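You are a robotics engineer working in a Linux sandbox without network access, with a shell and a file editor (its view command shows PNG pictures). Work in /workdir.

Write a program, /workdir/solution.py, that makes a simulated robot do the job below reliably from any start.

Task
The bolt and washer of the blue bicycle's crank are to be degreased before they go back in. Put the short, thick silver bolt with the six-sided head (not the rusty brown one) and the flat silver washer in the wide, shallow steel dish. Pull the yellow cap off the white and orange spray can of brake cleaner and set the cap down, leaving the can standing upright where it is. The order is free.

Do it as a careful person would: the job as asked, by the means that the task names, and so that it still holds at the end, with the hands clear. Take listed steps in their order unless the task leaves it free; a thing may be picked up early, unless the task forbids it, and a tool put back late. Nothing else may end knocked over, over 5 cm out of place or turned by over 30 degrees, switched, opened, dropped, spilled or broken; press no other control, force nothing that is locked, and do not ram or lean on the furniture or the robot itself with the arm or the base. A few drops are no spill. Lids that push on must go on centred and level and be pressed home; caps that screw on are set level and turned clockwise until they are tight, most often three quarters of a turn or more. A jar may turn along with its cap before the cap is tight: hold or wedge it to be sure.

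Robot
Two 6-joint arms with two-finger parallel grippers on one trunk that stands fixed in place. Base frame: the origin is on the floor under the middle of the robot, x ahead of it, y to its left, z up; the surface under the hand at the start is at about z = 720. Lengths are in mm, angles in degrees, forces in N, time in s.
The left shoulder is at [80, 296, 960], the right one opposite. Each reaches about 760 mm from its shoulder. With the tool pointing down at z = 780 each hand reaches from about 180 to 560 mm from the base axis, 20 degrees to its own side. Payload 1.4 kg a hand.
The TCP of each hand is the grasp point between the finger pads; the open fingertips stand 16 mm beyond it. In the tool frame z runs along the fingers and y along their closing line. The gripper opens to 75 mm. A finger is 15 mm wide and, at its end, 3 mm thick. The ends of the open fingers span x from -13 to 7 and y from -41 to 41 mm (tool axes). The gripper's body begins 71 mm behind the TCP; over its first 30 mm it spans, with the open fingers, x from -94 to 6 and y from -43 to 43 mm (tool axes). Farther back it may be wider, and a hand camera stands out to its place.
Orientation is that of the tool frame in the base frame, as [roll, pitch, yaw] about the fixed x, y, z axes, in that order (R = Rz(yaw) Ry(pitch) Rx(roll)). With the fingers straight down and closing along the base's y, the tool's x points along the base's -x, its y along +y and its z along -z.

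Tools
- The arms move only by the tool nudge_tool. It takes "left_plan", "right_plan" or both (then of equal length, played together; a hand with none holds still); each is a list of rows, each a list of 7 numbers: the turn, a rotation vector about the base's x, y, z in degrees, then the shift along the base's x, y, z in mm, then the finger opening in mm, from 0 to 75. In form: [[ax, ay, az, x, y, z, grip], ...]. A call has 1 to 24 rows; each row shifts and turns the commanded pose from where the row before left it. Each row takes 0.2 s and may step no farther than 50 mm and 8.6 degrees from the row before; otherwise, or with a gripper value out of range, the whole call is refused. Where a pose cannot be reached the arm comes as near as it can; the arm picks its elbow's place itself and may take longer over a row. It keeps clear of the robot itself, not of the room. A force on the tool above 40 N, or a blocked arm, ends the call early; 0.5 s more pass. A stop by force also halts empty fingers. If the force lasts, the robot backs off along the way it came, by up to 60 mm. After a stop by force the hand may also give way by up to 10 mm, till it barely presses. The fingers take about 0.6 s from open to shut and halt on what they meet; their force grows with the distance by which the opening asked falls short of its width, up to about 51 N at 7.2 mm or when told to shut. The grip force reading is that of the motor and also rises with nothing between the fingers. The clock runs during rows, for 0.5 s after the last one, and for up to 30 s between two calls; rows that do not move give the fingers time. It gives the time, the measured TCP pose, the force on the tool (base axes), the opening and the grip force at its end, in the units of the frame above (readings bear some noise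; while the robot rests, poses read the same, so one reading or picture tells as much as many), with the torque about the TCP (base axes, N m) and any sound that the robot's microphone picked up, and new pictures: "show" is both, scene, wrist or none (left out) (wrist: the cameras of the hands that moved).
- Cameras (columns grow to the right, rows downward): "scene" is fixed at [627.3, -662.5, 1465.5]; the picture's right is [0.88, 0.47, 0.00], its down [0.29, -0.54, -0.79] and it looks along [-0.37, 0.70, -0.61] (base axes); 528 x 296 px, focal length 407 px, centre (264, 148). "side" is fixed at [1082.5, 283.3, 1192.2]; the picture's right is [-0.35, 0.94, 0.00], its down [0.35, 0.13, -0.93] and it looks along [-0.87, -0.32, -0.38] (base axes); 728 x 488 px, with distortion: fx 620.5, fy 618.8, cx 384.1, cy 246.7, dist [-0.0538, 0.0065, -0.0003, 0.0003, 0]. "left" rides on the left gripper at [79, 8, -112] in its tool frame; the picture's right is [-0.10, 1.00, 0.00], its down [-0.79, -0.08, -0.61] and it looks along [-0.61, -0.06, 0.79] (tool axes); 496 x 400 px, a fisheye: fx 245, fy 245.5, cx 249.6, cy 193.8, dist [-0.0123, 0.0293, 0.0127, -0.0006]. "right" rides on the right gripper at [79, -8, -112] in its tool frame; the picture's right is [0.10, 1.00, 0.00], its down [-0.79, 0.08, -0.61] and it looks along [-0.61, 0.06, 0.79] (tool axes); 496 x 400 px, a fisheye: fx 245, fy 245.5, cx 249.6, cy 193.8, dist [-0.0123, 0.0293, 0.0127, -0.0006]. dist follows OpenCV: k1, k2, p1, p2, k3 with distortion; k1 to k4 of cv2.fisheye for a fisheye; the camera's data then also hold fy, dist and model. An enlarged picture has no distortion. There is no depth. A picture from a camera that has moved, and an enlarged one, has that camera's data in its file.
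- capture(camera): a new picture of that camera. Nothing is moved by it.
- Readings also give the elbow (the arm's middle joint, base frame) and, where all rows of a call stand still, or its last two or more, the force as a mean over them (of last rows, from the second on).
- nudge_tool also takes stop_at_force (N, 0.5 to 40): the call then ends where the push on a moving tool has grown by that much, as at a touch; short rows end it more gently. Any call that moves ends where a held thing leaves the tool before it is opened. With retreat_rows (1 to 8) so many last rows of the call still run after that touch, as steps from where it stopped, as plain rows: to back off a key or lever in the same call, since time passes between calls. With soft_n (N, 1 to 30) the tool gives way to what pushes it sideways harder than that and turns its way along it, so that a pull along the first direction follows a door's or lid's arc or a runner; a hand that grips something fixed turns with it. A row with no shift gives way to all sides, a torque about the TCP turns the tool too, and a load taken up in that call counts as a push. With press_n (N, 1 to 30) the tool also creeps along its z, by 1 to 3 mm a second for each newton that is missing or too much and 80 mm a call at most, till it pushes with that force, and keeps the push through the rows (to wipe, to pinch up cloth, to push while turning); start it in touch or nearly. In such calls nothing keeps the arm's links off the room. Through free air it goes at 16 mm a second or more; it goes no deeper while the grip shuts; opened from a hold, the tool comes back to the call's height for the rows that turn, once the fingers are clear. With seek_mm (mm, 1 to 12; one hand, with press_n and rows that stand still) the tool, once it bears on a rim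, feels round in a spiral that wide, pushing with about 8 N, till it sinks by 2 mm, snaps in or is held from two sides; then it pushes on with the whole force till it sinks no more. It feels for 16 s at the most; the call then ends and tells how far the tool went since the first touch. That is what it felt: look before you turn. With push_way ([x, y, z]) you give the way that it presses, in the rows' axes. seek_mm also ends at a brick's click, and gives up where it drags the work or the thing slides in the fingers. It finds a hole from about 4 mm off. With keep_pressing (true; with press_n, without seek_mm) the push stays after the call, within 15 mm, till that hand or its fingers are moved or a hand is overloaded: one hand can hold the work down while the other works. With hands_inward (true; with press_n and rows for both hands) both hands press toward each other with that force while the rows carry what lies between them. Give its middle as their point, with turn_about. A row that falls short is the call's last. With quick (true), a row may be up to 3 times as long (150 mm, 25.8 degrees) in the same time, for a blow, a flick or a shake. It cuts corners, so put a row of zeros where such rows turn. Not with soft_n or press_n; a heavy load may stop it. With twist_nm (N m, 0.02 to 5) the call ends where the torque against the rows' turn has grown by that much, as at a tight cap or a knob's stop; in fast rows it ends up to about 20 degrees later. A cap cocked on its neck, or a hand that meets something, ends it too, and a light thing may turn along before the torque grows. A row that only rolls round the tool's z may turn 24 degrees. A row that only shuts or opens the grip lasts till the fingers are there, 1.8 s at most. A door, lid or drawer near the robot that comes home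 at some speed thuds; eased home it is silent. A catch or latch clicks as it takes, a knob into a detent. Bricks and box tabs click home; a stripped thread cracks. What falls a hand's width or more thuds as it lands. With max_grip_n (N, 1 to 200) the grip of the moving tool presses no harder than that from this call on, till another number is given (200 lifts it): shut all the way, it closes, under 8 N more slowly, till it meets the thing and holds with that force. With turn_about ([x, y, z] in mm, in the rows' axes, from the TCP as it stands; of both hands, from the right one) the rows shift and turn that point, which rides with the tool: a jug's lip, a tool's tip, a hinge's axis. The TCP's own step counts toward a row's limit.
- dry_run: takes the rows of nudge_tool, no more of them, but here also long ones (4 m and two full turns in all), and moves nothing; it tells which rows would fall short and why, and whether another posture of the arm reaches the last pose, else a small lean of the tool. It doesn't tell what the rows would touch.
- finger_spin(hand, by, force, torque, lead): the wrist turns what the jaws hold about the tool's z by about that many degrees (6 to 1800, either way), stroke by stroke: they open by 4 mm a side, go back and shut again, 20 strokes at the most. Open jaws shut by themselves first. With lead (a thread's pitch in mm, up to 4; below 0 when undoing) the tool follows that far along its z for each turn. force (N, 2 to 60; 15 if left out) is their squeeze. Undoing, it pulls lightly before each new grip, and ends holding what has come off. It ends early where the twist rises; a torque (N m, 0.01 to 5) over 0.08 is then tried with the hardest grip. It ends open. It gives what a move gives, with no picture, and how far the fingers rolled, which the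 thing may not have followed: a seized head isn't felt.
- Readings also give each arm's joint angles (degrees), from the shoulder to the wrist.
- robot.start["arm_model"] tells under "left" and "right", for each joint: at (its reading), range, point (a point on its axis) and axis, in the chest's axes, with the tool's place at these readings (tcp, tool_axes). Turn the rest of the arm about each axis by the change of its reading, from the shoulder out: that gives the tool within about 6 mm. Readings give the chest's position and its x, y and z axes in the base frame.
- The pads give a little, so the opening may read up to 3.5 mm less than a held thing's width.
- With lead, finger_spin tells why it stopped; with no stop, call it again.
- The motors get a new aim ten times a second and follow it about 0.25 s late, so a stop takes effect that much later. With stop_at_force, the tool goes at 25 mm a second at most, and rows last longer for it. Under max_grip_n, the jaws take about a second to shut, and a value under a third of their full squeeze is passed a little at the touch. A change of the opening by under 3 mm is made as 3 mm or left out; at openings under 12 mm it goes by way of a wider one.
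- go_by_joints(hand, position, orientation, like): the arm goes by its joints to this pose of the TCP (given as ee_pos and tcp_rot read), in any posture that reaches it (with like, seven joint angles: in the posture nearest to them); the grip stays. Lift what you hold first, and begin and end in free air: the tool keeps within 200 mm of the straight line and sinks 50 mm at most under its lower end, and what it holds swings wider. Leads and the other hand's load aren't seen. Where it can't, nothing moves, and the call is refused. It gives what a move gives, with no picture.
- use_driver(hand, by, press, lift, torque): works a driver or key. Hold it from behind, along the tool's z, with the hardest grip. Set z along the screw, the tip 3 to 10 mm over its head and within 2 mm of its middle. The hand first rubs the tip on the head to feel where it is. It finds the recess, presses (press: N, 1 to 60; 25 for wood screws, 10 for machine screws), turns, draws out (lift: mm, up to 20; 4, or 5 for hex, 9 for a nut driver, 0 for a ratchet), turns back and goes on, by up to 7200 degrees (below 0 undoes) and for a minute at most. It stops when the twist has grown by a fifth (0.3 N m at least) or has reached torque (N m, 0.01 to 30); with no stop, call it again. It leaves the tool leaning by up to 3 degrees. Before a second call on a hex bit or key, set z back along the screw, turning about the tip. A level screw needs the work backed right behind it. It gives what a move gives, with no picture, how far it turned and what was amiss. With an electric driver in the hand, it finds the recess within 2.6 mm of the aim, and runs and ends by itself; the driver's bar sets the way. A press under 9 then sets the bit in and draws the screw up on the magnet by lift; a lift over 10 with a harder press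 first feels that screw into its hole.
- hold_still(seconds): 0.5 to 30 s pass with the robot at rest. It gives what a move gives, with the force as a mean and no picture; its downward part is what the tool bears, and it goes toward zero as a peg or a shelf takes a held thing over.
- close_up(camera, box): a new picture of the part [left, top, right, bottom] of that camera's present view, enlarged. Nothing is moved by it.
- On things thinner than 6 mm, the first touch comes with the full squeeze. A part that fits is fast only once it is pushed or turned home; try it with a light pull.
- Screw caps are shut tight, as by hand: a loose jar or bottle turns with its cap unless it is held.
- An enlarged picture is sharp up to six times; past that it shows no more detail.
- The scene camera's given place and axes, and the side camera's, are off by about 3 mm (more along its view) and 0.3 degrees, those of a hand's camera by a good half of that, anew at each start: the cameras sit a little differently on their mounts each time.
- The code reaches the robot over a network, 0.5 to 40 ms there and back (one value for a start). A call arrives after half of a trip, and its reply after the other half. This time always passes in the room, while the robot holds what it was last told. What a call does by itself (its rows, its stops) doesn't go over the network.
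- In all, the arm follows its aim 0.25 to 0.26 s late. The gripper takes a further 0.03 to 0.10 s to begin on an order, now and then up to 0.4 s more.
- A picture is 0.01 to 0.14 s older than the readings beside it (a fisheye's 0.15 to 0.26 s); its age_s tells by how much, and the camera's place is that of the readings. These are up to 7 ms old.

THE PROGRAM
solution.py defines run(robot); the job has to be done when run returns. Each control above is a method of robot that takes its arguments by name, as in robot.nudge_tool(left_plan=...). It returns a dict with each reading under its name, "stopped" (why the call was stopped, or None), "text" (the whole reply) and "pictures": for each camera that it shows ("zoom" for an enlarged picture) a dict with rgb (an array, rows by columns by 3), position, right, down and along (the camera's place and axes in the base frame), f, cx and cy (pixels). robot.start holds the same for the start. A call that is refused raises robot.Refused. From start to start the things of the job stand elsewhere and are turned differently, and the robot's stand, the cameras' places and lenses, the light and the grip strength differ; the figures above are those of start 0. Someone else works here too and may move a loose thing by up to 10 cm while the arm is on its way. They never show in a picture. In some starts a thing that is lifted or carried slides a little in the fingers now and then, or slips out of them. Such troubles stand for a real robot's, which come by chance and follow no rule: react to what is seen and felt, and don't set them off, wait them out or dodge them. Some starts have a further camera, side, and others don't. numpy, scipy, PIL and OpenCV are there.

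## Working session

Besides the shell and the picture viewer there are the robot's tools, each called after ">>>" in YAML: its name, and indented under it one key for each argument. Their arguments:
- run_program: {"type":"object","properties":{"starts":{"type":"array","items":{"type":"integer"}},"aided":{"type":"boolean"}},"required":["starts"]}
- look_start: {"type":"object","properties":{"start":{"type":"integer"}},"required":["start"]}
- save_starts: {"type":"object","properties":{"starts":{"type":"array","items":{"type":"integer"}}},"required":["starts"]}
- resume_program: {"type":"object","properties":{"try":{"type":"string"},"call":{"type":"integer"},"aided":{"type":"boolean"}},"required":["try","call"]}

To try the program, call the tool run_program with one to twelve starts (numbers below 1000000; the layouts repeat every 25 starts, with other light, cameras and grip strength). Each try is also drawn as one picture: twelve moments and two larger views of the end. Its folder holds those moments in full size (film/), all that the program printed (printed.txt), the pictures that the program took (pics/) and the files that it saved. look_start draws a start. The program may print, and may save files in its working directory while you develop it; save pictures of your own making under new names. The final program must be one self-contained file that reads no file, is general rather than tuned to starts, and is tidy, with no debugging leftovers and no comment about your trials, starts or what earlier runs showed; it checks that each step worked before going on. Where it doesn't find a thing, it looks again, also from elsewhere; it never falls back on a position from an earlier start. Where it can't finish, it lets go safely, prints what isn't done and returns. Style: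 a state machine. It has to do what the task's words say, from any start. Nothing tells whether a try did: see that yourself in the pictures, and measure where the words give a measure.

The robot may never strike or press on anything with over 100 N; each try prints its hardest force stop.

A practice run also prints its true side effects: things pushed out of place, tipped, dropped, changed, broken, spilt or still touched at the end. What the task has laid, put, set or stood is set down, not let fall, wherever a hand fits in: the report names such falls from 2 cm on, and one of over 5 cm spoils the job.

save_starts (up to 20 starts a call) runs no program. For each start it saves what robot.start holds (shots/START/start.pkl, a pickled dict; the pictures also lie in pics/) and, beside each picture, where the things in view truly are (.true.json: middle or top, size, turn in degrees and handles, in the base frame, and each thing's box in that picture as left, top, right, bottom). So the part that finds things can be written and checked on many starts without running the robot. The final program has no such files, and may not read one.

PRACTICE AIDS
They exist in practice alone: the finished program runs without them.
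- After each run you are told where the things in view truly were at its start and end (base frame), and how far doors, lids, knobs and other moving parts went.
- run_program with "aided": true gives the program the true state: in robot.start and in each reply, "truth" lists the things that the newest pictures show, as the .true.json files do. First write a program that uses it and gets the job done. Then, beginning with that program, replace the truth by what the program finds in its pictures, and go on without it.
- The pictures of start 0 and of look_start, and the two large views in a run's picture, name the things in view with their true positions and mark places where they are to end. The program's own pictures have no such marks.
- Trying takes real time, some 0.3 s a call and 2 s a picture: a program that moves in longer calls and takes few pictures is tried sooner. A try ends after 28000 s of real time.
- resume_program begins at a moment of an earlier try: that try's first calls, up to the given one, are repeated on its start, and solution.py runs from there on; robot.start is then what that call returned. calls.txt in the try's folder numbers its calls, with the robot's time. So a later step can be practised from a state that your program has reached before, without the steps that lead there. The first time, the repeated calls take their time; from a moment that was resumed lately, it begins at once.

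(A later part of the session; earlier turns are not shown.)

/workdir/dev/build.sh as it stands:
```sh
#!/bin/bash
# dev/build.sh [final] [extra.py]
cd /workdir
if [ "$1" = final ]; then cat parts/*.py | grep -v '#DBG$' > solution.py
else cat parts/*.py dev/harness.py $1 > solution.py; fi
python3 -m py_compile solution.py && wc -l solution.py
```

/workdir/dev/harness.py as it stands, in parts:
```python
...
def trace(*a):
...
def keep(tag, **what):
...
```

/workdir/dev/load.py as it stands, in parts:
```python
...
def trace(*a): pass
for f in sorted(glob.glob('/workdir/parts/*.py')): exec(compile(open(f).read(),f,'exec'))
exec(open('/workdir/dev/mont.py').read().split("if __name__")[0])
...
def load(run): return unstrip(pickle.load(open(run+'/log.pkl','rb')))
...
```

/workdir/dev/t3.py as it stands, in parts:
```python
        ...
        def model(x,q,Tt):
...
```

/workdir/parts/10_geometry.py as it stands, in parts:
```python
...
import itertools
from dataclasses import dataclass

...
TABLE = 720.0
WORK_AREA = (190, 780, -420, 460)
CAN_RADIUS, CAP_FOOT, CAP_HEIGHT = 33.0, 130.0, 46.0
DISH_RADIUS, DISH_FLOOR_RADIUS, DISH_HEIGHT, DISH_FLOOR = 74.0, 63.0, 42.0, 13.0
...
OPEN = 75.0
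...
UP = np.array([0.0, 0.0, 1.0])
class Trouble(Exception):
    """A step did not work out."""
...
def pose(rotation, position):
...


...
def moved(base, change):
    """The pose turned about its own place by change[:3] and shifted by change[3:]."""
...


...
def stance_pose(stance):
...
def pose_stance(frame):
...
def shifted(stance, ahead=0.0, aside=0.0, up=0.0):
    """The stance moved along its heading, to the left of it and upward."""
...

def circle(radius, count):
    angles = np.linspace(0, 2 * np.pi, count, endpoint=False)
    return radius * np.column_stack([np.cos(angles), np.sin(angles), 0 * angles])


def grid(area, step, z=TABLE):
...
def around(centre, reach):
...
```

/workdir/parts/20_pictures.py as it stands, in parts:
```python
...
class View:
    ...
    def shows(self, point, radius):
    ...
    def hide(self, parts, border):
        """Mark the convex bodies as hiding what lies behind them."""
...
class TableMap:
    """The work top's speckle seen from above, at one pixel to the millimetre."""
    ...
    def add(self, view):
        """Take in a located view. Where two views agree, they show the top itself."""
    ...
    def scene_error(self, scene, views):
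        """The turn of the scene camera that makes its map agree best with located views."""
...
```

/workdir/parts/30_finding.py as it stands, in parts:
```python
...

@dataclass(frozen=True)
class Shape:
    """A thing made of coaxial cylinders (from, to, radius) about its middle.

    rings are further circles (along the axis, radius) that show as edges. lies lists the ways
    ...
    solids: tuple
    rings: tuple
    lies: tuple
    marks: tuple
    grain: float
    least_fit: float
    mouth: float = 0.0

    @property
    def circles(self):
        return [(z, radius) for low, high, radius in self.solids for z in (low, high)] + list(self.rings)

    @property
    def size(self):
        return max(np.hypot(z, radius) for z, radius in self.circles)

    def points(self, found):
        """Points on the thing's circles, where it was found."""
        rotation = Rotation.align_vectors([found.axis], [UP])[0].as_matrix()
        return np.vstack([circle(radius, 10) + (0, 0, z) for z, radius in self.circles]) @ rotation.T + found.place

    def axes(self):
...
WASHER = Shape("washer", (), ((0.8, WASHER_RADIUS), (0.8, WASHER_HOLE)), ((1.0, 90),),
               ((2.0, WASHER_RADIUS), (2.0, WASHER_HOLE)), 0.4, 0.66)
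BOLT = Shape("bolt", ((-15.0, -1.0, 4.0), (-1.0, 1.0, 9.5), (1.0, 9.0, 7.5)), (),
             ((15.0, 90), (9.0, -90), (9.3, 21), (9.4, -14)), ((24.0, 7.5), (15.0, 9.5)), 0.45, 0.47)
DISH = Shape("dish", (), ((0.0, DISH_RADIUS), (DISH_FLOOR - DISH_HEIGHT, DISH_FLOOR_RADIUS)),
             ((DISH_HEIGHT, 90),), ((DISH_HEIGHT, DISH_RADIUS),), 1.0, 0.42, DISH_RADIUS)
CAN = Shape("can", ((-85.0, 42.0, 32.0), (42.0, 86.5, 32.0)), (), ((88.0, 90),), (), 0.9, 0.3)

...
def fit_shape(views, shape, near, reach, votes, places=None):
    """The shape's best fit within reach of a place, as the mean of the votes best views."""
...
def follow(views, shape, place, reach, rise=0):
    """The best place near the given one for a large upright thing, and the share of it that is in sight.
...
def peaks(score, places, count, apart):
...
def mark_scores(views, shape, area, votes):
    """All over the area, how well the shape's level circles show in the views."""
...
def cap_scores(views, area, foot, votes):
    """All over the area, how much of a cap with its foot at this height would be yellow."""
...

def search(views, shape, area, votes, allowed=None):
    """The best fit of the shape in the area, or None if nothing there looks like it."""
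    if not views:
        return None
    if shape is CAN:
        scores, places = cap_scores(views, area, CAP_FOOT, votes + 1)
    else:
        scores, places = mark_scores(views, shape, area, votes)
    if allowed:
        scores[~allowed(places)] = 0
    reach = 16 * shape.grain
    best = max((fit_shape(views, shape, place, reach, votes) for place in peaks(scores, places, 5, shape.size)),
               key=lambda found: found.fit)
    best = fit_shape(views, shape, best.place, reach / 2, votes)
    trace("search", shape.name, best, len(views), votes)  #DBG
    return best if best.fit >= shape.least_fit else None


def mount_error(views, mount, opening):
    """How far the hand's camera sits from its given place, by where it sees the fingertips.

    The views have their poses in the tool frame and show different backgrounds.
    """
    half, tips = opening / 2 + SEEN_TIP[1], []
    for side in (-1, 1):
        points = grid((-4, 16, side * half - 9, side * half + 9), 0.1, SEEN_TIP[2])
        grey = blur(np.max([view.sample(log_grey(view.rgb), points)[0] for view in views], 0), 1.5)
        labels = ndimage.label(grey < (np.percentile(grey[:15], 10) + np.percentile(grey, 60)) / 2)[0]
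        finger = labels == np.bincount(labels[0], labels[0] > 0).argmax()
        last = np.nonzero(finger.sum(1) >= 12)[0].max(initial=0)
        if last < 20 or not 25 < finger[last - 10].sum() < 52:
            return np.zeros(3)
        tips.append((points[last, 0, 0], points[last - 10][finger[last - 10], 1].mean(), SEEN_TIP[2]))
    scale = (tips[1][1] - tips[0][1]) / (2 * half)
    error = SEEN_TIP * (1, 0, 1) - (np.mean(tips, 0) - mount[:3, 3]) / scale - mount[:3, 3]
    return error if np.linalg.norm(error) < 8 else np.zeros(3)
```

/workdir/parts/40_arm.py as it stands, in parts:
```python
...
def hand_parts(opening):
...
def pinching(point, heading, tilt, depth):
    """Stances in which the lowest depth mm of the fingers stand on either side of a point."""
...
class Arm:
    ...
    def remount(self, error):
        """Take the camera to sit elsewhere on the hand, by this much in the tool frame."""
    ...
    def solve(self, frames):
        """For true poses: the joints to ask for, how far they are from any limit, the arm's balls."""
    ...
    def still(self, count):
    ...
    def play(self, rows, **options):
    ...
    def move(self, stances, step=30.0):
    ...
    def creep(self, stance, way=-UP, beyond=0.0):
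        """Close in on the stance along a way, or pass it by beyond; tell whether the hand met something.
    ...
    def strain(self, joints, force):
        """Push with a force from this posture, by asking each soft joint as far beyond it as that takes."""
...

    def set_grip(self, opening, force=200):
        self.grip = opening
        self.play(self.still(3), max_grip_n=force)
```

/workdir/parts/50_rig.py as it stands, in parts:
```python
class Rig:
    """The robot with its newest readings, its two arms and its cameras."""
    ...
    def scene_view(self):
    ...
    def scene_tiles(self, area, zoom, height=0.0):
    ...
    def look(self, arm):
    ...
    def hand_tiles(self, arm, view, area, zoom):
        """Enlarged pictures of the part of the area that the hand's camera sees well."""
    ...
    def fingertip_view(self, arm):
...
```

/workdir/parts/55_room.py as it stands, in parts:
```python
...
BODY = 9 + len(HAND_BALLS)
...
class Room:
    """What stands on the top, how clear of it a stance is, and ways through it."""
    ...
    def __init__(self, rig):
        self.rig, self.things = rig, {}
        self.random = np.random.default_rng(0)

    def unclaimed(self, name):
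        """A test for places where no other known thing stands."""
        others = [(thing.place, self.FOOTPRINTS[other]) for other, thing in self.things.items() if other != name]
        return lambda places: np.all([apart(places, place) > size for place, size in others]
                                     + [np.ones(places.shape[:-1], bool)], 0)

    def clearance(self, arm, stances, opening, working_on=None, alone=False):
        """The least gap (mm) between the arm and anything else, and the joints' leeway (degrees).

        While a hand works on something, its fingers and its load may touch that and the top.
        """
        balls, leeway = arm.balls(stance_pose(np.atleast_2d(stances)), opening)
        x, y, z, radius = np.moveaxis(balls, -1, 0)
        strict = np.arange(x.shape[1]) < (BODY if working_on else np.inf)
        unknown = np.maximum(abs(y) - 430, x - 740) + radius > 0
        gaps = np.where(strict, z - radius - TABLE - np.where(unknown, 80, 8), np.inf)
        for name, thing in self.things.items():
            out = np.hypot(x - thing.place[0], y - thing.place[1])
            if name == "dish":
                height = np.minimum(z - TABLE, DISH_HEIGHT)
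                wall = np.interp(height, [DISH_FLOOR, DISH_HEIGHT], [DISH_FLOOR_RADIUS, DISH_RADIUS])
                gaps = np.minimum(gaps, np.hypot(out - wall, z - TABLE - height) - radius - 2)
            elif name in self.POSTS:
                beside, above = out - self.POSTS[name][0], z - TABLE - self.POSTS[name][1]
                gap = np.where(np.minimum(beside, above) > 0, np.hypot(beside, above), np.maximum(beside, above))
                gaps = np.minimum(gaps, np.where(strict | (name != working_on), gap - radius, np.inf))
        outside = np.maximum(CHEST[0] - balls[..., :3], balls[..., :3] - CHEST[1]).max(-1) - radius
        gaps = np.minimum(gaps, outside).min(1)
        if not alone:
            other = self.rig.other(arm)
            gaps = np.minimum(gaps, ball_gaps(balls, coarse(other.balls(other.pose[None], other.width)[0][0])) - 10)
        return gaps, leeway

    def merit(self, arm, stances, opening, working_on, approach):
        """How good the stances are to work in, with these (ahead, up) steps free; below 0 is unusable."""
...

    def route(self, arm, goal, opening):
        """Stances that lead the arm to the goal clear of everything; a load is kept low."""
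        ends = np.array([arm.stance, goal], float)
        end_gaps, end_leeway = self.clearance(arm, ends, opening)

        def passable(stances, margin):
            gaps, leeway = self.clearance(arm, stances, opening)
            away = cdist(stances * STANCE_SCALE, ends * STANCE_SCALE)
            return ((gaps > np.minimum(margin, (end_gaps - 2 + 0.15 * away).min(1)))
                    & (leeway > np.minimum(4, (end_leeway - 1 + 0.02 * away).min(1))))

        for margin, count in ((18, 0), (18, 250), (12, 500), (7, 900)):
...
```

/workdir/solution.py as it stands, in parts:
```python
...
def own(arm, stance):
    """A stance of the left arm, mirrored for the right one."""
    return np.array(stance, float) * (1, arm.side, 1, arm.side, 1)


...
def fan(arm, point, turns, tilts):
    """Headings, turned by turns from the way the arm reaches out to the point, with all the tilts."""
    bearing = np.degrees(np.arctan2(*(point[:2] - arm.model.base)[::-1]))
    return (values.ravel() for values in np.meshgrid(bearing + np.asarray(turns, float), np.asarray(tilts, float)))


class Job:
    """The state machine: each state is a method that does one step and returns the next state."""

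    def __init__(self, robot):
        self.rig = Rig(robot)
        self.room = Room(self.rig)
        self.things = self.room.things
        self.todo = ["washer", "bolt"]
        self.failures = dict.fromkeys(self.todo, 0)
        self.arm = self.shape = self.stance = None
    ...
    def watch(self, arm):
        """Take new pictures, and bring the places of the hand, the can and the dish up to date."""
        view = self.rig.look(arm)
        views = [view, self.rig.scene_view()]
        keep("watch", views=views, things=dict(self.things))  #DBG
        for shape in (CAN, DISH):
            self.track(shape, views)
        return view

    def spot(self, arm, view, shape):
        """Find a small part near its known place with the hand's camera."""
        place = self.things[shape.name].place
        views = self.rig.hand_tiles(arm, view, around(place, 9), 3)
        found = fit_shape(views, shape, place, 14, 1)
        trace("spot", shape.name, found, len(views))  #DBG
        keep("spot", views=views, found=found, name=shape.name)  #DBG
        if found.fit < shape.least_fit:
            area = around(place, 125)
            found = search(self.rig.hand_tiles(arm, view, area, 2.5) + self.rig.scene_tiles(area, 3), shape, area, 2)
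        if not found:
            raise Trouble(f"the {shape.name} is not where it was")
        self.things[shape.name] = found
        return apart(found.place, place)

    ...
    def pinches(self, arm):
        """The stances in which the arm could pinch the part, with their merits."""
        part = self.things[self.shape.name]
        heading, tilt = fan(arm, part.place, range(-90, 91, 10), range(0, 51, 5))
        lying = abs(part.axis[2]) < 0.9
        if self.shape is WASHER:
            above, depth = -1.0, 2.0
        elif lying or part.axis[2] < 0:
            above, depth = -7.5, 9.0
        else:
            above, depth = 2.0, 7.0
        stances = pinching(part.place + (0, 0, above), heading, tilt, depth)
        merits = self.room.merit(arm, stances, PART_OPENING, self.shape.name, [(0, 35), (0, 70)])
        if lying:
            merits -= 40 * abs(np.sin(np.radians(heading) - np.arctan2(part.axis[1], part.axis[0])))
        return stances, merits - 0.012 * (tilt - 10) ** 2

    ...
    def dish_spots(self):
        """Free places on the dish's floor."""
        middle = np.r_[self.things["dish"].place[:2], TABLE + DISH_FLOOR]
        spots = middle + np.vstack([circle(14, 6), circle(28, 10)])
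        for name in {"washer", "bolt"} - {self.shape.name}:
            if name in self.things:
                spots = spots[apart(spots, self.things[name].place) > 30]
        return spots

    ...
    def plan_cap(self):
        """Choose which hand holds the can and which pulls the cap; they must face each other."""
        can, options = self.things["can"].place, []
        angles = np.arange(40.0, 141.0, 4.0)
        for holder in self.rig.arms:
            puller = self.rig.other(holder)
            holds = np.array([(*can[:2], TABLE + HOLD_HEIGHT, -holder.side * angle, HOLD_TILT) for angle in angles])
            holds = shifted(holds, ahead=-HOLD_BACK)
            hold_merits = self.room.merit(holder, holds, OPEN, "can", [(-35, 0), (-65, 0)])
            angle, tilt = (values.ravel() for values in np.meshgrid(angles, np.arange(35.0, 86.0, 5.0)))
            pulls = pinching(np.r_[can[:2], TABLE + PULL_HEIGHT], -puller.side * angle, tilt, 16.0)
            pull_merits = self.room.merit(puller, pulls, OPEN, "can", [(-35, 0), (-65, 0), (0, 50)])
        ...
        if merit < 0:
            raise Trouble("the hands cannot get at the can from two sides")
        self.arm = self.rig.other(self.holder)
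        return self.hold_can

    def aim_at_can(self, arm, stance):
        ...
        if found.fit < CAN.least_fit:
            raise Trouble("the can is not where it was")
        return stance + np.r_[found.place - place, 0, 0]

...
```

View /workdir/v/a.png

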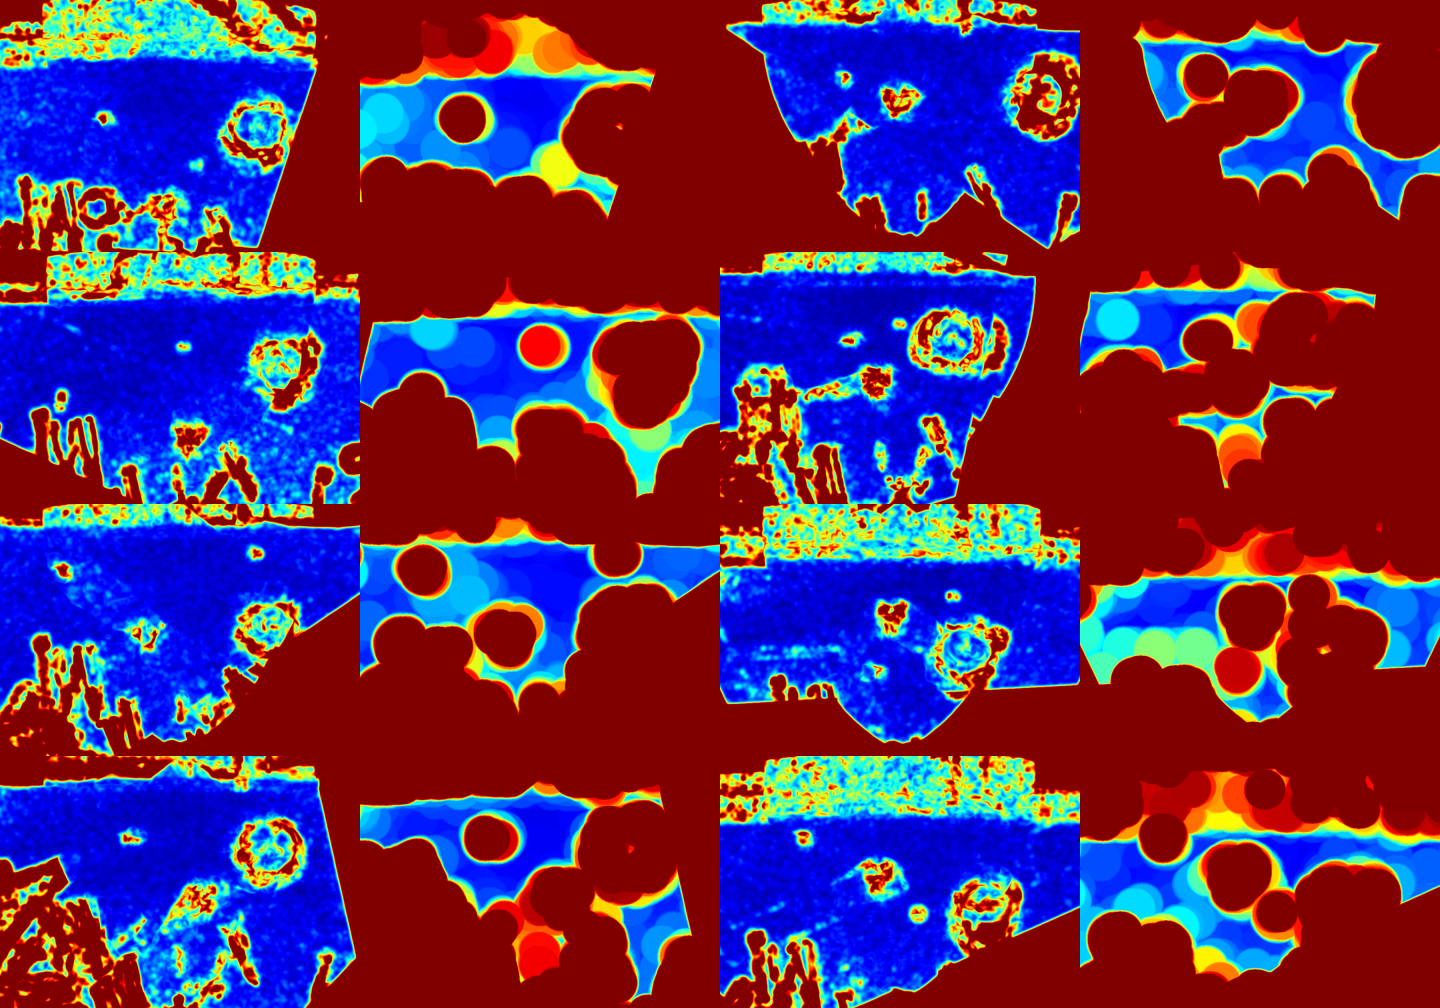

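```bash
cd /workdir; cat > parts/60_job.py <<'E'
# ---------------------------------------------------------------------------------- the job

LOOKOUTS = ((300, 300, 965, 0, 10), (330, 150, 965, -20, 15), (450, 220, 965, -10, 30))
FURTHER_LOOKOUTS = ((540, 170, 965, -60, 40), (400, 380, 965, 15, 20), (250, 170, 965, -40, 0))
REST = (290, 400, 985, 0, 5)
CRUISE = TABLE + 225
PART_OPENING = 38.0
HOLD_HEIGHT, HOLD_TILT, HOLD_BACK, PULL_HEIGHT = 100.0, 78.0, 7.0, 146.0
SHAPES = {shape.name: shape for shape in (CAN, DISH, WASHER, BOLT, CAP)}
TASKS = {"washer": "the washer is not in the dish", "bolt": "the bolt is not in the dish",
         "cap": "the cap is not off the can and set down"}
MOST_TRIES, MOST_STEPS = 6, 300


def own(arm, stance):
    """A stance of the left arm, mirrored for the right one."""
    return np.array(stance, float) * (1, arm.side, 1, arm.side, 1)


def fan(arm, point, turns, tilts):
    """Headings, turned by turns from the way the arm reaches out to the point, with all the tilts."""
    bearing = np.degrees(np.arctan2(*(point[:2] - arm.model.base)[::-1]))
    return (values.ravel() for values in np.meshgrid(bearing + np.asarray(turns, float), np.asarray(tilts, float)))


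class Job:
    """The state machine: each state is a method that does one step and returns the next state."""

    def __init__(self, robot):
        self.rig = Rig(robot)
        self.room = Room(self.rig)
        self.things = self.room.things
        self.done, self.tries = set(), dict.fromkeys(TASKS, 0)
        self.task = self.arm = self.stance = self.holder = self.hold = None

    def run(self):
        state = self.calibrate
        for _ in range(MOST_STEPS):
            trace("STATE", state.__name__)  #DBG
            try:
                state = state()
            except (Trouble, self.rig.robot.Refused) as trouble:
                print(f"{state.__name__}: {trouble}")
                trace("TROUBLE", trouble)  #DBG
                state = self.recover
            if state is None:
                break
        for task in TASKS:
            if task not in self.done:
                print("Not done:", TASKS[task])

    # ------------------------------------------------------------------ going and looking

    def go(self, arm, stance):
        arm.move(self.room.route(arm, stance))

    def rest(self, arm):
        if np.linalg.norm(arm.stance[:3] - own(arm, REST)[:3]) > 30:
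            self.go(arm, own(arm, REST))

    def go_above(self, arm, stance, back=0.0):
        """Go over a stance at a height where nothing stands, wherever it may have been put."""
        options = np.array([shifted((*stance[:2], CRUISE, stance[3], min(stance[4] + more, 50)), ahead=-back - further)
                            for further in (0, 40, 80, 120) for more in (0, 10, 20, 30)])
        gaps, leeway = self.room.clearance(arm, options, arm.width)
        self.go(arm, options[np.argmax((gaps > 15) & (leeway > 4))])

    def track(self, name, views):
        """Follow a large thing that someone may have moved."""
        shape, place = self.room.shape_of(name), self.things[name].place
        views = [self.room.unobstructed(view, name) for view in views]
        found, share = follow(views, shape, place, 12)
        trace("track", name, found, share)  #DBG
        if found.fit < shape.least_fit and share > 0.5:
            guess = best_fit(views, shape, around(place, 130), 1)
            other, share = follow(views, shape, guess.place, 12)
            trace("track elsewhere", name, guess, other, share)  #DBG
            found = other if other.fit > found.fit + 0.1 else found
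        if found.fit >= shape.least_fit:
            self.things[name] = found

    def watch(self, arm):
        """Take new pictures, and bring the places of the hand, the can and the dish up to date."""
        view = self.rig.look(arm)
        views = [view] * view.located + [self.rig.scene_view()]
        for name in ("can", "dish"):
            if name in self.things:
                self.track(name, views)
        keep("watch", views=views, things=dict(self.things), poses=[(a.pose, a.width) for a in self.rig.arms])  #DBG
        return view

    def spot(self, view):
        """Find the part with the hand's camera and aim at it; tell whether it lies as it was planned."""
        shape, before = SHAPES[self.task], self.things[self.task]
        views = self.rig.hand_tiles(self.arm, view, around(before.place, 9), 3)
        found = fit_shape(views, shape, before.place, 14, 1)
        trace("spot", shape.name, found, len(views))  #DBG
        keep("spot", views=views, found=found, name=shape.name)  #DBG
        if found.fit < shape.least_fit:
            raise Trouble(f"the {shape.name} is not where it was")
        self.things[self.task] = found
        self.stance[:3] += found.place - before.place
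        return np.linalg.norm(found.place - before.place) < 12 and found.axis @ before.axis > 0.9

    def seek(self, wide, close):
        """Search the pictures for all things whose places are not known; tell whether none is left."""
        for name, views in (("can", wide), ("dish", wide), ("washer", close), ("bolt", close)):
            if name not in self.things and views:
                found = best_fit(views, SHAPES[name], WORK_AREA, 3, self.room.unclaimed)
                trace("seek", name, found, len(views))  #DBG
                if found.fit >= SHAPES[name].least_fit:
                    self.things[name] = found
        return all(name in self.things for name in ("can", "dish", "washer", "bolt"))

    # ------------------------------------------------------------------ states: getting to know the room

    def calibrate(self):
        """Map the top, and find the errors of the cameras' mounts and of the joints' readings."""
        rig = self.rig
        tiles = rig.scene_tiles(WORK_AREA, 3)
        rig.map = TableMap(tiles)
        for arm in rig.arms:
            self.go(arm, own(arm, LOOKOUTS[0]))
        views = [view for view in map(rig.look, rig.arms) if view.located]
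        if views:
            rig.scene_error = rig.map.scene_error(rig.scene, views)
            for tile in tiles:
                tile.pose = moved(tile.pose, rig.scene_error)
            rig.map = TableMap(tiles)
        for arm in rig.arms:
            arm.sightings.clear()
        tips = {arm: [] for arm in rig.arms}
        for stance, arm in itertools.product(LOOKOUTS, rig.arms):
            self.go(arm, own(arm, stance))
            view = rig.look(arm)
            tips[arm].append(rig.fingertip_view(arm))
            if view.located:
                rig.map.add(view)
        for arm in rig.arms:
            trace("mount", arm.name, mount_error(tips[arm], arm.mount, arm.width))  #DBG
            arm.remount(mount_error(tips[arm], arm.mount, arm.width))
        return self.survey

    def survey(self):
        """Look over the top with both hands, from ever more places while something is missing."""
        rig, wide, close = self.rig, [], []
        for count, stance in enumerate(LOOKOUTS[::-1] + FURTHER_LOOKOUTS, 1):
            for arm in rig.arms:
                self.go(arm, own(arm, stance))
                view = self.watch(arm)
                if view.located:
                    wide.append(view)
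                    close += rig.hand_tiles(arm, view, WORK_AREA, 3)
            if count >= len(LOOKOUTS) and self.seek(wide + [rig.scene_view()], close):
                break
        return self.choose

    def choose(self):
        waiting = [task for task in TASKS if task not in self.done and self.tries[task] < MOST_TRIES]
        if not waiting:
            return self.finish
        self.task = waiting[0]
        self.tries[self.task] += 1
        if not all(name in self.things for name in (["can"] if self.task == "cap" else [self.task, "dish"])):
            self.tries[self.task] += 1
            return self.survey
        return self.plan_cap if self.task == "cap" else self.plan_pick

    # ------------------------------------------------------------------ states: picking up a small part

    def pinches(self, arm, part):
        """The stances in which the arm could pinch the part, with their merits."""
        heading, tilt = fan(arm, part.place, range(-90, 91, 10), range(0, 51, 5))
        if self.task == "washer":
            above, depth = -1.0, 2.0
        elif part.axis[2] > 0.9:
            above, depth = 2.0, 7.0
        else:
            above, depth = -7.0, 9.0
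        stances = pinching(part.place + above * UP, heading, tilt, depth)
        merits = self.room.merit(arm, stances, PART_OPENING, self.task, [(0, 32), (0, 100)])
        across = np.sin(np.radians(heading)) * part.axis[0] - np.cos(np.radians(heading)) * part.axis[1]
        return stances, merits - 40 * abs(across) - 0.012 * (tilt - 10) ** 2

    def plan_pick(self):
        """Choose the hand and its stance; one that also reaches the dish comes first."""
        options = []
        for arm in self.rig.arms:
            stances, merits = self.pinches(arm, self.things[self.task])
            ends, end_merits = self.settings(arm, self.dish_spots(), range(0, 51, 5))
            change = abs(stances[:, 4, None] - ends[:, 4])
            merits += np.where(change <= 25, end_merits - 0.5 * change, -np.inf).max(1).clip(min=60)
            options.append((merits.max(), arm, stances[merits.argmax()]))
            trace("option", arm.name, float(merits.max()), stances[merits.argmax()])  #DBG
        merit, self.arm, self.stance = max(options, key=lambda option: option[0])
        if merit < 0:
            raise Trouble(f"no hand can get at the {self.task}")
        return self.approach_part

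    def still_clear(self, arm, stance, opening, working_on):
        return self.room.clearance(arm, stance, opening, working_on, alone=True)[0][0] > 2

    def approach_part(self):
        arm = self.arm
        self.rest(self.rig.other(arm))
        arm.set_grip(PART_OPENING)
        if arm.stance[2] > CRUISE - 50 or apart(arm.stance, self.stance) > 80:
            self.go_above(arm, self.stance)
            self.watch(arm)
        for height in (100, 32):
            if not self.still_clear(arm, self.stance, PART_OPENING, self.task):
                return self.plan_pick
            self.go(arm, shifted(self.stance, up=height))
            if not self.spot(self.watch(arm)):
                return self.plan_pick
        return self.pinch_part

    def pinch_part(self):
        arm = self.arm
        arm.creep(shifted(self.stance, up=14))
        if not self.spot(self.rig.look(arm)):
            return self.plan_pick
        arm.creep(self.stance, beyond=8.0 if self.task == "washer" else 0.0)
        trace("down", arm.stance - self.stance)  #DBG
        arm.set_grip(0.0)
        if not 10 < arm.width < 27:
            raise Trouble(f"the fingers missed the {self.task}")
        arm.take(SHAPES[self.task].points(self.things.pop(self.task)), stance_pose(self.stance))
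        arm.move(shifted(self.stance, up=32), 8.0)
        return self.carry

    # ------------------------------------------------------------------ states: carrying and setting down

    def settings(self, arm, spots, tilts):
        """The stances in which the arm could set its load on these spots, with their merits."""
        heading, tilt = fan(arm, spots.mean(0), range(-75, 76, 15), tilts)
        stances = np.vstack([pinching(spot, heading, tilt, 4.0) for spot in spots])
        lowest = arm.balls(stance_pose(stances), arm.width)[0][:, BODY:, 2].min(1)
        stances[:, 2] += np.repeat(spots[:, 2], len(tilt)) - lowest
        opening = OPEN if self.task == "cap" else PART_OPENING
        return stances, self.room.merit(arm, stances, opening, self.task, [(0, 25), (0, 55)])

    def dish_spots(self):
        """Free places on the dish's floor."""
        spots = np.r_[self.things["dish"].place[:2], TABLE + DISH_FLOOR] + np.vstack([circle(16, 6), circle(30, 10)])
        for name in {"washer", "bolt"} & set(self.things):
            spots = spots[apart(spots, self.things[name].place) > 30]
        return spots

    def bare_spots(self, near):
        """The best few places of bare top near a point, with what speaks against each."""
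        spots = grid((220, 620, -400, 400), 20).reshape(-1, 3).astype(float)
        spots = spots[self.room.unclaimed(spots, 65)]
        roughness = self.rig.map.roughness(spots, 48 if self.task == "cap" else 36)
        costs = 600 * np.maximum(roughness - 0.16, 0) + 0.08 * apart(spots, near)
        best = np.argsort(costs)[:40]
        return spots[best], costs[best] - costs.min()

    def destination(self):
        """Where to set the load: a part in the dish, or else where the other hand can take it over."""
        arm, tilt = self.arm, self.stance[4]
        tilts = [value for value in tilt + np.arange(-35, 26, 5) if 0 <= value <= 60]
        if self.task != "cap":
            stances, merits = self.settings(arm, self.dish_spots(), [value for value in tilts if value >= tilt - 25])
            merits -= 0.5 * abs(stances[:, 4] - tilt) + 0.3 * apart(stances, self.things["dish"].place)
            if merits.max() > 0:
                return stances[merits.argmax()]
        spots, costs = self.bare_spots(arm.stance if self.task == "cap" else np.array([340.0, -20.0 * arm.side]))
        stances, merits = self.settings(arm, spots, tilts)
        merits -= 1.5 * abs(stances[:, 4] - tilt) + np.repeat(costs, len(stances) // len(spots))
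        if merits.max() < 0:
            raise Trouble(f"there is no place to set the {self.task} down")
        return stances[merits.argmax()]

    def carry(self):
        arm = self.arm
        self.watch(arm)
        goal, before = self.destination(), dict(self.things)
        trace("destination", goal)  #DBG
        self.go(arm, shifted(goal, up=45))
        self.watch(arm)
        if any(apart(thing.place, before[name].place) > 12 for name, thing in self.things.items()):
            return self.carry
        if not arm.holds:
            raise Trouble(f"the {self.task} slipped out of the fingers")
        self.stance = goal
        return self.set_down

    def set_down(self):
        arm = self.arm
        if not arm.creep(self.stance, beyond=15.0):
            raise Trouble(f"the {self.task} found no support")
        trace("down", arm.stance - self.stance)  #DBG
        self.things[self.task] = Found(arm.let_go(OPEN if self.task == "cap" else PART_OPENING), UP, 0.0)
        arm.move(shifted(arm.stance, up=60), 10.0)
        return self.check_cap if self.task == "cap" else self.check_part

    def check_part(self):
        arm, place = self.arm, self.things[self.task].place
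        views = self.rig.hand_tiles(arm, self.watch(arm), around(place, 15), 2.5)
        in_dish = apart(place, self.things["dish"].place) < DISH_FLOOR_RADIUS
        found = fit_shape(views, SHAPES[self.task].raised(DISH_FLOOR * in_dish), place, 22, 1)
        trace("check", self.task, in_dish, found, place)  #DBG
        keep("check", views=views, found=found, name=self.task)  #DBG
        self.things[self.task] = found
        if in_dish:
            self.done.add(self.task)
        return self.choose

    # ------------------------------------------------------------------ states: the cap

    def plan_cap(self):
        """Choose which hand holds the can and which pulls the cap; they must face each other."""
        can, options = self.things["can"].place, []
        angles = np.arange(40.0, 141.0, 4.0)
        for holder in self.rig.arms:
            puller = self.rig.other(holder)
            holds = np.array([(*can[:2], TABLE + HOLD_HEIGHT, -holder.side * angle, HOLD_TILT) for angle in angles])
            holds = shifted(holds, ahead=-HOLD_BACK)
            hold_merits = self.room.merit(holder, holds, OPEN, "can", [(-35, 0), (-65, 0)])
            angle, tilt = (values.ravel() for values in np.meshgrid(angles, np.arange(35.0, 86.0, 5.0)))
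            pulls = pinching(np.r_[can[:2], TABLE + PULL_HEIGHT], -puller.side * angle, tilt, 16.0)
            pull_merits = self.room.merit(puller, pulls, OPEN, "can", [(-35, 0), (-65, 0), (0, 55), (-65, 55)])
            skew = abs(angles[:, None] + angle - 180)
            merits = hold_merits[:, None] + pull_merits - 0.3 * abs(tilt - 50) - 0.08 * skew ** 2
            hold, pull = np.unravel_index(merits.argmax(), merits.shape)
            options.append((merits.max(), holder, holds[hold], pulls[pull]))
            trace("option", holder.name, float(merits.max()), holds[hold], pulls[pull])  #DBG
        merit, self.holder, self.hold, self.stance = max(options, key=lambda option: option[0])
        if merit < 0:
            raise Trouble("the hands cannot get at the can from two sides")
        self.arm = self.rig.other(self.holder)
        return self.approach_can

    def approach_can(self):
        before = self.things["can"].place
        for arm, stance in ((self.holder, self.hold), (self.arm, self.stance)):
            arm.set_grip(OPEN)
            self.go_above(arm, stance, back=90)
            self.watch(arm)
        clear = self.still_clear(self.holder, shifted(self.hold, ahead=-65), OPEN, "can")
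        if not clear or apart(self.things["can"].place, before) > 8:
            return self.plan_cap
        for stance in (self.hold, self.stance):
            stance[:3] += self.things["can"].place - before
        return self.hold_can

    def grip_can(self, arm, stance):
        """Slide the open fingers around the can or its cap, aiming by the hand's camera, and shut them."""
        self.go(arm, shifted(stance, ahead=-65))
        for short in (38, 0):
            view, place = self.rig.look(arm), self.things["can"].place
            found, _ = follow([view], CAN, place, 12, 0 if view.located else 10)
            trace("aim", arm.name, view.located, found, found.place - place)  #DBG
            keep("aim", views=[view], found=found)  #DBG
            if found.fit < CAN.least_fit:
                raise Trouble("the can is not where it was")
            goal = stance + np.r_[found.place - place, 0, 0]
            if arm.creep(shifted(goal, ahead=-short), level_way(stance)) and apart(arm.stance, goal) > short + 6:
                raise Trouble(f"the {arm.name} hand met something on its way to the can")
        arm.set_grip(0.0)
        if not 58 < arm.width < 70:
            raise Trouble(f"the {arm.name} hand missed the can")

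    def hold_can(self):
        self.grip_can(self.holder, self.hold)
        return self.grip_cap

    def grip_cap(self):
        self.grip_can(self.arm, self.stance)
        return self.pull_cap

    def pull_cap(self):
        """Pull ever harder, with the other hand pressing the can down as hard, till the cap gives."""
        arm, holder = self.arm, self.holder
        joints, holding, start = arm.joints, holder.joints, arm.pose
        for force in np.arange(3.0, 31.0, 1.5):
            holder.strain(holding, -(force + 1) * UP)
            arm.strain(joints, force * UP)
            if arm.pose[2, 3] > start[2, 3] + 8 + 0.4 * force:
                break
        else:
            raise Trouble("the cap does not come off")
        trace("pulled", force, arm.pose[:3, 3] - start[:3, 3])  #DBG
        cap = Found(np.r_[self.things["can"].place[:2], TABLE + CAP_FOOT + CAP_HEIGHT / 2], UP, 1.0)
        arm.take(CAP.points(cap), start)
        lifted = shifted(pose_stance(start), up=55)
        arm.move([lifted, shifted(lifted, ahead=-65)], 10.0)
        self.room.capped = False
        return self.release_can

    def release_can(self):
        holder = self.holder
        holder.let_go(OPEN)
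        holder.move(shifted(holder.stance, ahead=-65), 8.0)
        self.rest(holder)
        return self.carry

    def check_cap(self):
        self.rest(self.arm)
        self.done.add("cap")
        return self.choose

    # ------------------------------------------------------------------ states: trouble and the end

    def recover(self):
        raise SystemError("stop")

    def finish(self):
        for arm in self.rig.arms:
            self.rest(arm)


def run(robot):
    Job(robot).run()
E
python3 - <<'E'
def edit(p,*pairs):
    s=open('/workdir/parts/'+p).read()
    for a,b in pairs:
        assert a in s,(p,a); s=s.replace(a,b)
    open('/workdir/parts/'+p,'w').write(s)
edit('10_geometry.py',("import dataclass","import dataclass, replace"),
('''def circle(radius''','''def level_way(stance):
    return np.array([np.cos(np.radians(stance[3])), np.sin(np.radians(stance[3])), 0.0])


def apart(first, second):
    return np.linalg.norm(first[..., :2] - second[..., :2], axis=-1)


def circle(radius'''))
s=open('/workdir/parts/30_finding.py').read()
a=s.index("def search(views"); b=s.index("def mount_error")
edit('30_finding.py',(s[a:b],'''def best_fit(views, shape, area, votes, allowed=None):
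    """The place in the area that looks most like the shape."""
    if shape.marks:
        scores, places = mark_scores(views, shape, area, votes)
    else:
        scores, places = cap_scores(views, area, CAP_FOOT if shape is CAN else 0.0, votes + 1)
    if allowed:
        scores[~allowed(places)] = 0
    reach = 16 * shape.grain
    best = max((fit_shape(views, shape, place, reach, votes) for place in peaks(scores, places, 5, shape.size)),
               key=lambda found: found.fit)
    return fit_shape(views, shape, best.place, reach / 2, votes)


'''),
('''    def points(self, found):''','''    def raised(self, floor):
        return replace(self, lies=tuple((height + floor, rise) for height, rise in self.lies),
                       marks=tuple((height + floor, radius) for height, radius in self.marks))

    def points(self, found):'''),
('''

@dataclass
class Found''','''BARE_CAN = replace(CAN, solids=CAN.solids[:1], marks=((CAP_FOOT, 32.0),))
CAP = Shape("cap", ((-23.0, 22.0, 32.5),), (), ((23.0, 90), (33.0, 0)), (), 0.9, 0.4)


@dataclass
class Found'''),
("1.0, 0.42, DISH_RADIUS","1.0, 0.3, DISH_RADIUS"),
("((88.0, 90),), (), 0.9, 0.3)","((88.0, 90),), (), 0.9, 0.4)"))
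edit('40_arm.py',('''    def set_grip(self, opening, force=200):
        self.grip = opening
        self.play(self.still(3), max_grip_n=force)
''','''    def set_grip(self, opening):
        if opening != self.grip:
            self.grip = opening
            self.play(self.still(3))

    def take(self, points, grasp):
        """Count these points as the hand's load; grasp is the pose in which it gripped them."""
        self.load = np.pad(carry(np.linalg.inv(grasp), points), ((0, 0), (0, 1)))

    def let_go(self, opening):
        """Stop pressing, open the fingers and tell where the load is."""
        place = carry(self.pose, self.load[:, :3]).mean(0) if len(self.load) else self.pose[:3, 3]
        self.load = self.load[:0]
        self.strain(self.joints, np.zeros(3))
        self.set_grip(opening)
        return place
'''),
('''    @property
    def joints(self):''','''    @property
    def holds(self):
        return self.grip == 0 and self.width > 1.0

    @property
    def joints(self):'''))
s=open('/workdir/parts/55_room.py').read()
a=s.index("    def unclaimed"); b=s.index("    def clearance")
edit('55_room.py',(s[a:b],'''    def shape_of(self, name):
        return DISH if name == "dish" else CAN if self.capped else BARE_CAN

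    def unclaimed(self, places, margin=0.0):
        """Which of the places lie by that margin away from all known things."""
        free = np.ones(places.shape[:-1], bool)
        for name, thing in self.things.items():
            free &= apart(places, thing.place) > self.FOOTPRINTS[name] + margin
        return free

    def unobstructed(self, view, name):
        """The view without the parts in which the arms or the can may hide the named thing."""
        view, bodies = copy.copy(view), []
        view.free = view.free.copy()
        if view.fisheye is None:
            corners = np.vstack([np.eye(3), -np.eye(3)])
            for arm in self.rig.arms:
                balls = arm.solve(arm.pose[None])[2][0]
                bodies += [np.vstack([ball[:3] + ball[3] * corners for ball in pair]) for pair in itertools.pairwise(balls)]
                bodies += [carry(arm.pose, part) for part in hand_parts(arm.width)]
        if name != "can" and "can" in self.things:
            can = self.things["can"]
            if view.shows(can.place, 50) and apart(can.place, view.place) < apart(self.things[name].place, view.place):
                bodies.append(CAN.points(can))
        view.hide(bodies, 2)
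        return view

'''),
("self.rig, self.things = rig, {}","self.rig, self.things, self.capped = rig, {}, True"),
("def route(self, arm, goal, opening):","def route(self, arm, goal):"),
("        ends = np.array([arm.stance, goal], float)\n","        ends, opening = np.array([arm.stance, goal], float), arm.width\n"))
E
cat > dev/edit.py <<'E'
def edit(p,*pairs):
    s=open('/workdir/parts/'+p).read()
    for a,b in pairs:
        assert s.count(a)>=1,(p,a); s=s.replace(a,b)
    open('/workdir/parts/'+p,'w').write(s)
def cut(p,a,b):
    s=open('/workdir/parts/'+p).read(); i=s.index(a); return s[i:s.index(b,i)]
E
dev/build.sh
```

```text
1505 solution.py
```

>>> run_program:
  starts: [0,3,7,12]
  aided: true

```text
start 0: the program ran to its end; ended at 128 s after 162 calls; force stops 0; side effects: crank bolt is still touched; picture: runs/014_start0/film.png
truly, at the start (base frame, mm): crank bolt middle [431.0, -80.0, 732.0], turned -37.0 degrees; parts dish middle [476.0, 260.0, 741.0], turned -91.0 degrees; 22 mm washer middle [327.0, 11.0, 721.0], turned -163.0 degrees; brake cleaner can middle [448.0, 107.0, 801.0], turned -168.0 degrees; lid middle [448.0, 107.0, 873.0], turned -168.0 degrees; open tin middle [330.0, -490.0, 757.0], turned -90.0 degrees; pedal middle [413.0, -641.0, 730.0], turned -10.0 degrees; pedal platform middle [410.0, -654.0, 730.0], turned to 0.0 degrees (shut 0.0, open 360.0)
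truly, at the end (base frame, mm): crank bolt middle [430.0, -79.0, 755.0], turned -47.0 degrees; parts dish middle [476.0, 260.0, 741.0], turned -91.0 degrees; 22 mm washer middle [460.0, 264.0, 735.0], turned -125.0 degrees; brake cleaner can middle [448.0, 107.0, 801.0], turned -168.0 degrees; lid middle [448.0, 107.0, 873.0], turned -168.0 degrees; open tin middle [330.0, -490.0, 757.0], turned -90.0 degrees; pliers handle middle [677.0, -164.0, 725.0], turned to 0.0 degrees (shut 0.0, open 28.0); black pliers middle [675.0, -175.0, 725.0], turned 10.0 degrees; pliers handle middle [668.0, -220.0, 726.0], turned to 0.0 degrees (shut 0.0, open 28.0); red pliers middle [673.0, -242.0, 726.0], turned 2.0 degrees; 13 mm spanner middle [641.0, -290.0, 723.0], turned -177.0 degrees; steel pin middle [729.0, 51.0, 723.0], turned -177.0 degrees; pedal middle [413.0, -641.0, 730.0], turned -10.0 degrees; screwdriver middle [708.0, 211.0, 728.0], turned -152.0 degrees; pedal platform middle [410.0, -654.0, 730.0], turned to 0.0 degrees (shut 0.0, open 360.0); socket wrench middle [803.0, -22.0, 730.0], turned -168.0 degrees
truly, parts that move: pedal platform turns from 0 (shut) to 360 (open) degrees: 0 at the start, 0 to 0 on the way, 0 at the end; pliers handle turns from 0 (shut) to 28 (open) degrees: 0 at the start, 0 to 0 on the way, 0 at the end; pliers handle turns from 0 (shut) to 28 (open) degrees: 0 at the start, 0 to 0 on the way, 0 at the end; pliers handle turns from 0 (shut) to 28 (open) degrees: 0 at the start, 0 to 0 on the way, 0 at the end
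carry: the left hand has no clear way
Traceback (most recent call last):
  File "solution.py", line 1499, in run
    MAIN(Spy(robot))
    ~~~~^^^^^^^^^^^^
  File "solution.py", line 1459, in run
    Job(robot).run()
    ~~~~~~~~~~~~~~^^
  File "solution.py", line 1085, in run
    state = state()
  File "solution.py", line 1451, in recover
    raise SystemError("stop")
SystemError: stop

calls 162, robot time 128, real 229, cpu 43

start 3: the program ran to its end; ended at 120 s after 148 calls; force stops 0; side effects: none; picture: runs/014_start3/film.png
truly, at the start (base frame, mm): crank bolt middle [489.0, -175.0, 732.0], turned 123.0 degrees; parts dish middle [436.0, 224.0, 741.0], turned 122.0 degrees; 22 mm washer middle [288.0, 2.0, 721.0], turned 147.0 degrees; brake cleaner can middle [486.0, 63.0, 801.0], turned 3.0 degrees; lid middle [486.0, 63.0, 873.0], turned 3.0 degrees; open tin middle [280.0, -540.0, 757.0], turned -90.0 degrees; pedal middle [363.0, -691.0, 730.0], turned -10.0 degrees; pedal platform middle [360.0, -704.0, 730.0], turned to 0.0 degrees (shut 0.0, open 360.0); 13 mm spanner middle [591.0, -340.0, 723.0], turned -177.0 degrees; screwdriver middle [658.0, 160.0, 728.0], turned -152.0 degrees
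truly, at the end (base frame, mm): crank bolt middle [407.0, -239.0, 730.0], turned -40.0 degrees; parts dish middle [436.0, 224.0, 741.0], turned 122.0 degrees; 22 mm washer middle [416.0, 220.0, 735.0], turned 168.0 degrees; brake cleaner can middle [486.0, 63.0, 801.0], turned 3.0 degrees; pliers handle middle [627.0, -214.0, 725.0], turned to 0.0 degrees (shut 0.0, open 28.0); black pliers middle [625.0, -225.0, 725.0], turned 10.0 degrees; pliers handle middle [618.0, -270.0, 726.0], turned to 0.0 degrees (shut 0.0, open 28.0); red pliers middle [623.0, -292.0, 726.0], turned 2.0 degrees; 13 mm spanner middle [591.0, -340.0, 723.0], turned -177.0 degrees; lid middle [486.0, 63.0, 873.0], turned 3.0 degrees; steel pin middle [679.0, 1.0, 723.0], turned -177.0 degrees; freewheel middle [748.0, -309.0, 739.0], turned -80.0 degrees; socket wrench middle [753.0, -72.0, 730.0], turned -168.0 degrees; steel pipe middle [797.0, -134.0, 732.0], turned -157.0 degrees; crank dust cap middle [742.0, 34.0, 724.0], turned -90.0 degrees; screwdriver middle [658.0, 160.0, 728.0], turned -152.0 degrees
truly, parts that move: pedal platform turns from 0 (shut) to 360 (open) degrees: 0 at the start, 0 to 0 on the way, 0 at the end; pliers handle turns from 0 (shut) to 28 (open) degrees: 0 at the start, 0 to 0 on the way, 0 at the end; pliers handle turns from 0 (shut) to 28 (open) degrees: 0 at the start, 0 to 0 on the way, 0 at the end; pliers handle turns from 0 (shut) to 28 (open) degrees: 0 at the start, 0 to 0 on the way, 0 at the end
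approach_part: the bolt is not where it was
Traceback (most recent call last):
  File "solution.py", line 1499, in run
    MAIN(Spy(robot))
    ~~~~^^^^^^^^^^^^
  File "solution.py", line 1459, in run
    Job(robot).run()
    ~~~~~~~~~~~~~~^^
  File "solution.py", line 1085, in run
    state = state()
  File "solution.py", line 1451, in recover
    raise SystemError("stop")
SystemError: stop

calls 148, robot time 120, real 207, cpu 33

start 7: the program ran to its end; ended at 170 s after 203 calls; force stops 0; side effects: none; picture: runs/014_start7/film.png
truly, at the start (base frame, mm): crank bolt middle [559.0, -217.0, 732.0], turned 20.0 degrees; parts dish middle [471.0, 198.0, 741.0], turned 155.0 degrees; 22 mm washer middle [389.0, 15.0, 721.0], turned 23.0 degrees; brake cleaner can middle [666.0, -16.0, 801.0], turned 120.0 degrees; open tin middle [380.0, -540.0, 757.0], turned -90.0 degrees; pedal middle [463.0, -691.0, 730.0], turned -10.0 degrees; pedal platform middle [460.0, -704.0, 730.0], turned to 0.0 degrees (shut 0.0, open 360.0); lid middle [666.0, -16.0, 873.0], turned 120.0 degrees
truly, at the end (base frame, mm): crank bolt middle [475.0, 217.0, 742.0], turned 89.0 degrees; parts dish middle [471.0, 198.0, 741.0], turned 155.0 degrees; 22 mm washer middle [449.0, 197.0, 735.0], turned 47.0 degrees; brake cleaner can middle [666.0, -16.0, 801.0], turned 120.0 degrees; lid middle [666.0, -16.0, 873.0], turned 120.0 degrees; pliers handle middle [727.0, -214.0, 725.0], turned to 0.0 degrees (shut 0.0, open 28.0); black pliers middle [725.0, -225.0, 725.0], turned 10.0 degrees; steel pin middle [779.0, 1.0, 723.0], turned -177.0 degrees; pliers handle middle [718.0, -270.0, 726.0], turned to 0.0 degrees (shut 0.0, open 28.0);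 red pliers middle [723.0, -292.0, 726.0], turned 2.0 degrees; screwdriver middle [758.0, 160.0, 728.0], turned -152.0 degrees; socket wrench middle [853.0, -72.0, 730.0], turned -168.0 degrees; 13 mm spanner middle [691.0, -340.0, 723.0], turned -177.0 degrees; crank dust cap middle [842.0, 34.0, 724.0], turned -90.0 degrees; 10 mm spanner middle [830.0, 78.0, 723.0], turned 152.0 degrees; steel pipe middle [897.0, -134.0, 732.0], turned -157.0 degrees
truly, parts that move: pedal platform turns from 0 (shut) to 360 (open) degrees: 0 at the start, 0 to 0 on the way, 0 at the end; pliers handle turns from 0 (shut) to 28 (open) degrees: 0 at the start, 0 to 0 on the way, 0 at the end; pliers handle turns from 0 (shut) to 28 (open) degrees: 0 at the start, 0 to 0 on the way, 0 at the end
hold_can: the can is not where it was
Traceback (most recent call last):
  File "solution.py", line 1499, in run
    MAIN(Spy(robot))
    ~~~~^^^^^^^^^^^^
  File "solution.py", line 1459, in run
    Job(robot).run()
    ~~~~~~~~~~~~~~^^
  File "solution.py", line 1085, in run
    state = state()
  File "solution.py", line 1451, in recover
    raise SystemError("stop")
SystemError: stop

calls 203, robot time 170, real 276, cpu 38

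start 12: the program ran to its end; ended at 115 s after 148 calls; force stops 0; side effects: none; picture: runs/014_start12/film.png
truly, at the start (base frame, mm): crank bolt middle [536.0, -292.0, 732.0], turned -145.0 degrees; parts dish middle [440.0, 258.0, 741.0], turned 148.0 degrees; 22 mm washer middle [396.0, 20.0, 721.0], turned 57.0 degrees; brake cleaner can middle [614.0, 28.0, 801.0], turned -120.0 degrees; open tin middle [330.0, -540.0, 757.0], turned -90.0 degrees; pedal middle [413.0, -691.0, 730.0], turned -10.0 degrees; pedal platform middle [410.0, -704.0, 730.0], turned to 0.0 degrees (shut 0.0, open 360.0); lid middle [614.0, 28.0, 873.0], turned -120.0 degrees
truly, at the end (base frame, mm): crank bolt middle [506.0, -341.0, 728.0], turned -180.0 degrees; parts dish middle [440.0, 258.0, 741.0], turned 148.0 degrees; 22 mm washer middle [426.0, 257.0, 735.0], turned 113.0 degrees; brake cleaner can middle [614.0, 28.0, 801.0], turned -120.0 degrees; 13 mm spanner middle [641.0, -340.0, 723.0], turned -177.0 degrees; red pliers middle [673.0, -292.0, 726.0], turned 2.0 degrees; pliers handle middle [668.0, -270.0, 726.0], turned to 0.0 degrees (shut 0.0, open 28.0); black pliers middle [675.0, -225.0, 725.0], turned 10.0 degrees; pliers handle middle [677.0, -214.0, 725.0], turned to 0.0 degrees (shut 0.0, open 28.0); freewheel middle [798.0, -309.0, 739.0], turned -80.0 degrees; claw hammer middle [790.0, -420.0, 732.0], turned -35.0 degrees; grease jar middle [726.0, -545.0, 773.0], turned -90.0 degrees; open tin middle [330.0, -540.0, 757.0], turned -90.0 degrees; lid middle [614.0, 28.0, 873.0], turned -120.0 degrees; socket wrench middle [803.0, -72.0, 730.0], turned -168.0 degrees; steel pipe middle [847.0, -134.0, 732.0], turned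 -157.0 degrees
truly, parts that move: pedal platform turns from 0 (shut) to 360 (open) degrees: 0 at the start, 0 to 0 on the way, 0 at the end; pliers handle turns from 0 (shut) to 28 (open) degrees: 0 at the start, 0 to 0 on the way, 0 at the end; pliers handle turns from 0 (shut) to 28 (open) degrees: 0 at the start, 0 to 0 on the way, 0 at the end; pliers handle turns from 0 (shut) to 28 (open) degrees: 0 at the start, 0 to 0 on the way, 0 at the end
approach_part: the bolt is not where it was
Traceback (most recent call last):
  File "solution.py", line 1499, in run
    MAIN(Spy(robot))
    ~~~~^^^^^^^^^^^^
  File "solution.py", line 1459, in run
    Job(robot).run()
    ~~~~~~~~~~~~~~^^
  File "solution.py", line 1085, in run
    state = state()
  File "solution.py", line 1451, in recover
    raise SystemError("stop")
SystemError: stop

calls 148, robot time 114, real 208, cpu 33
```

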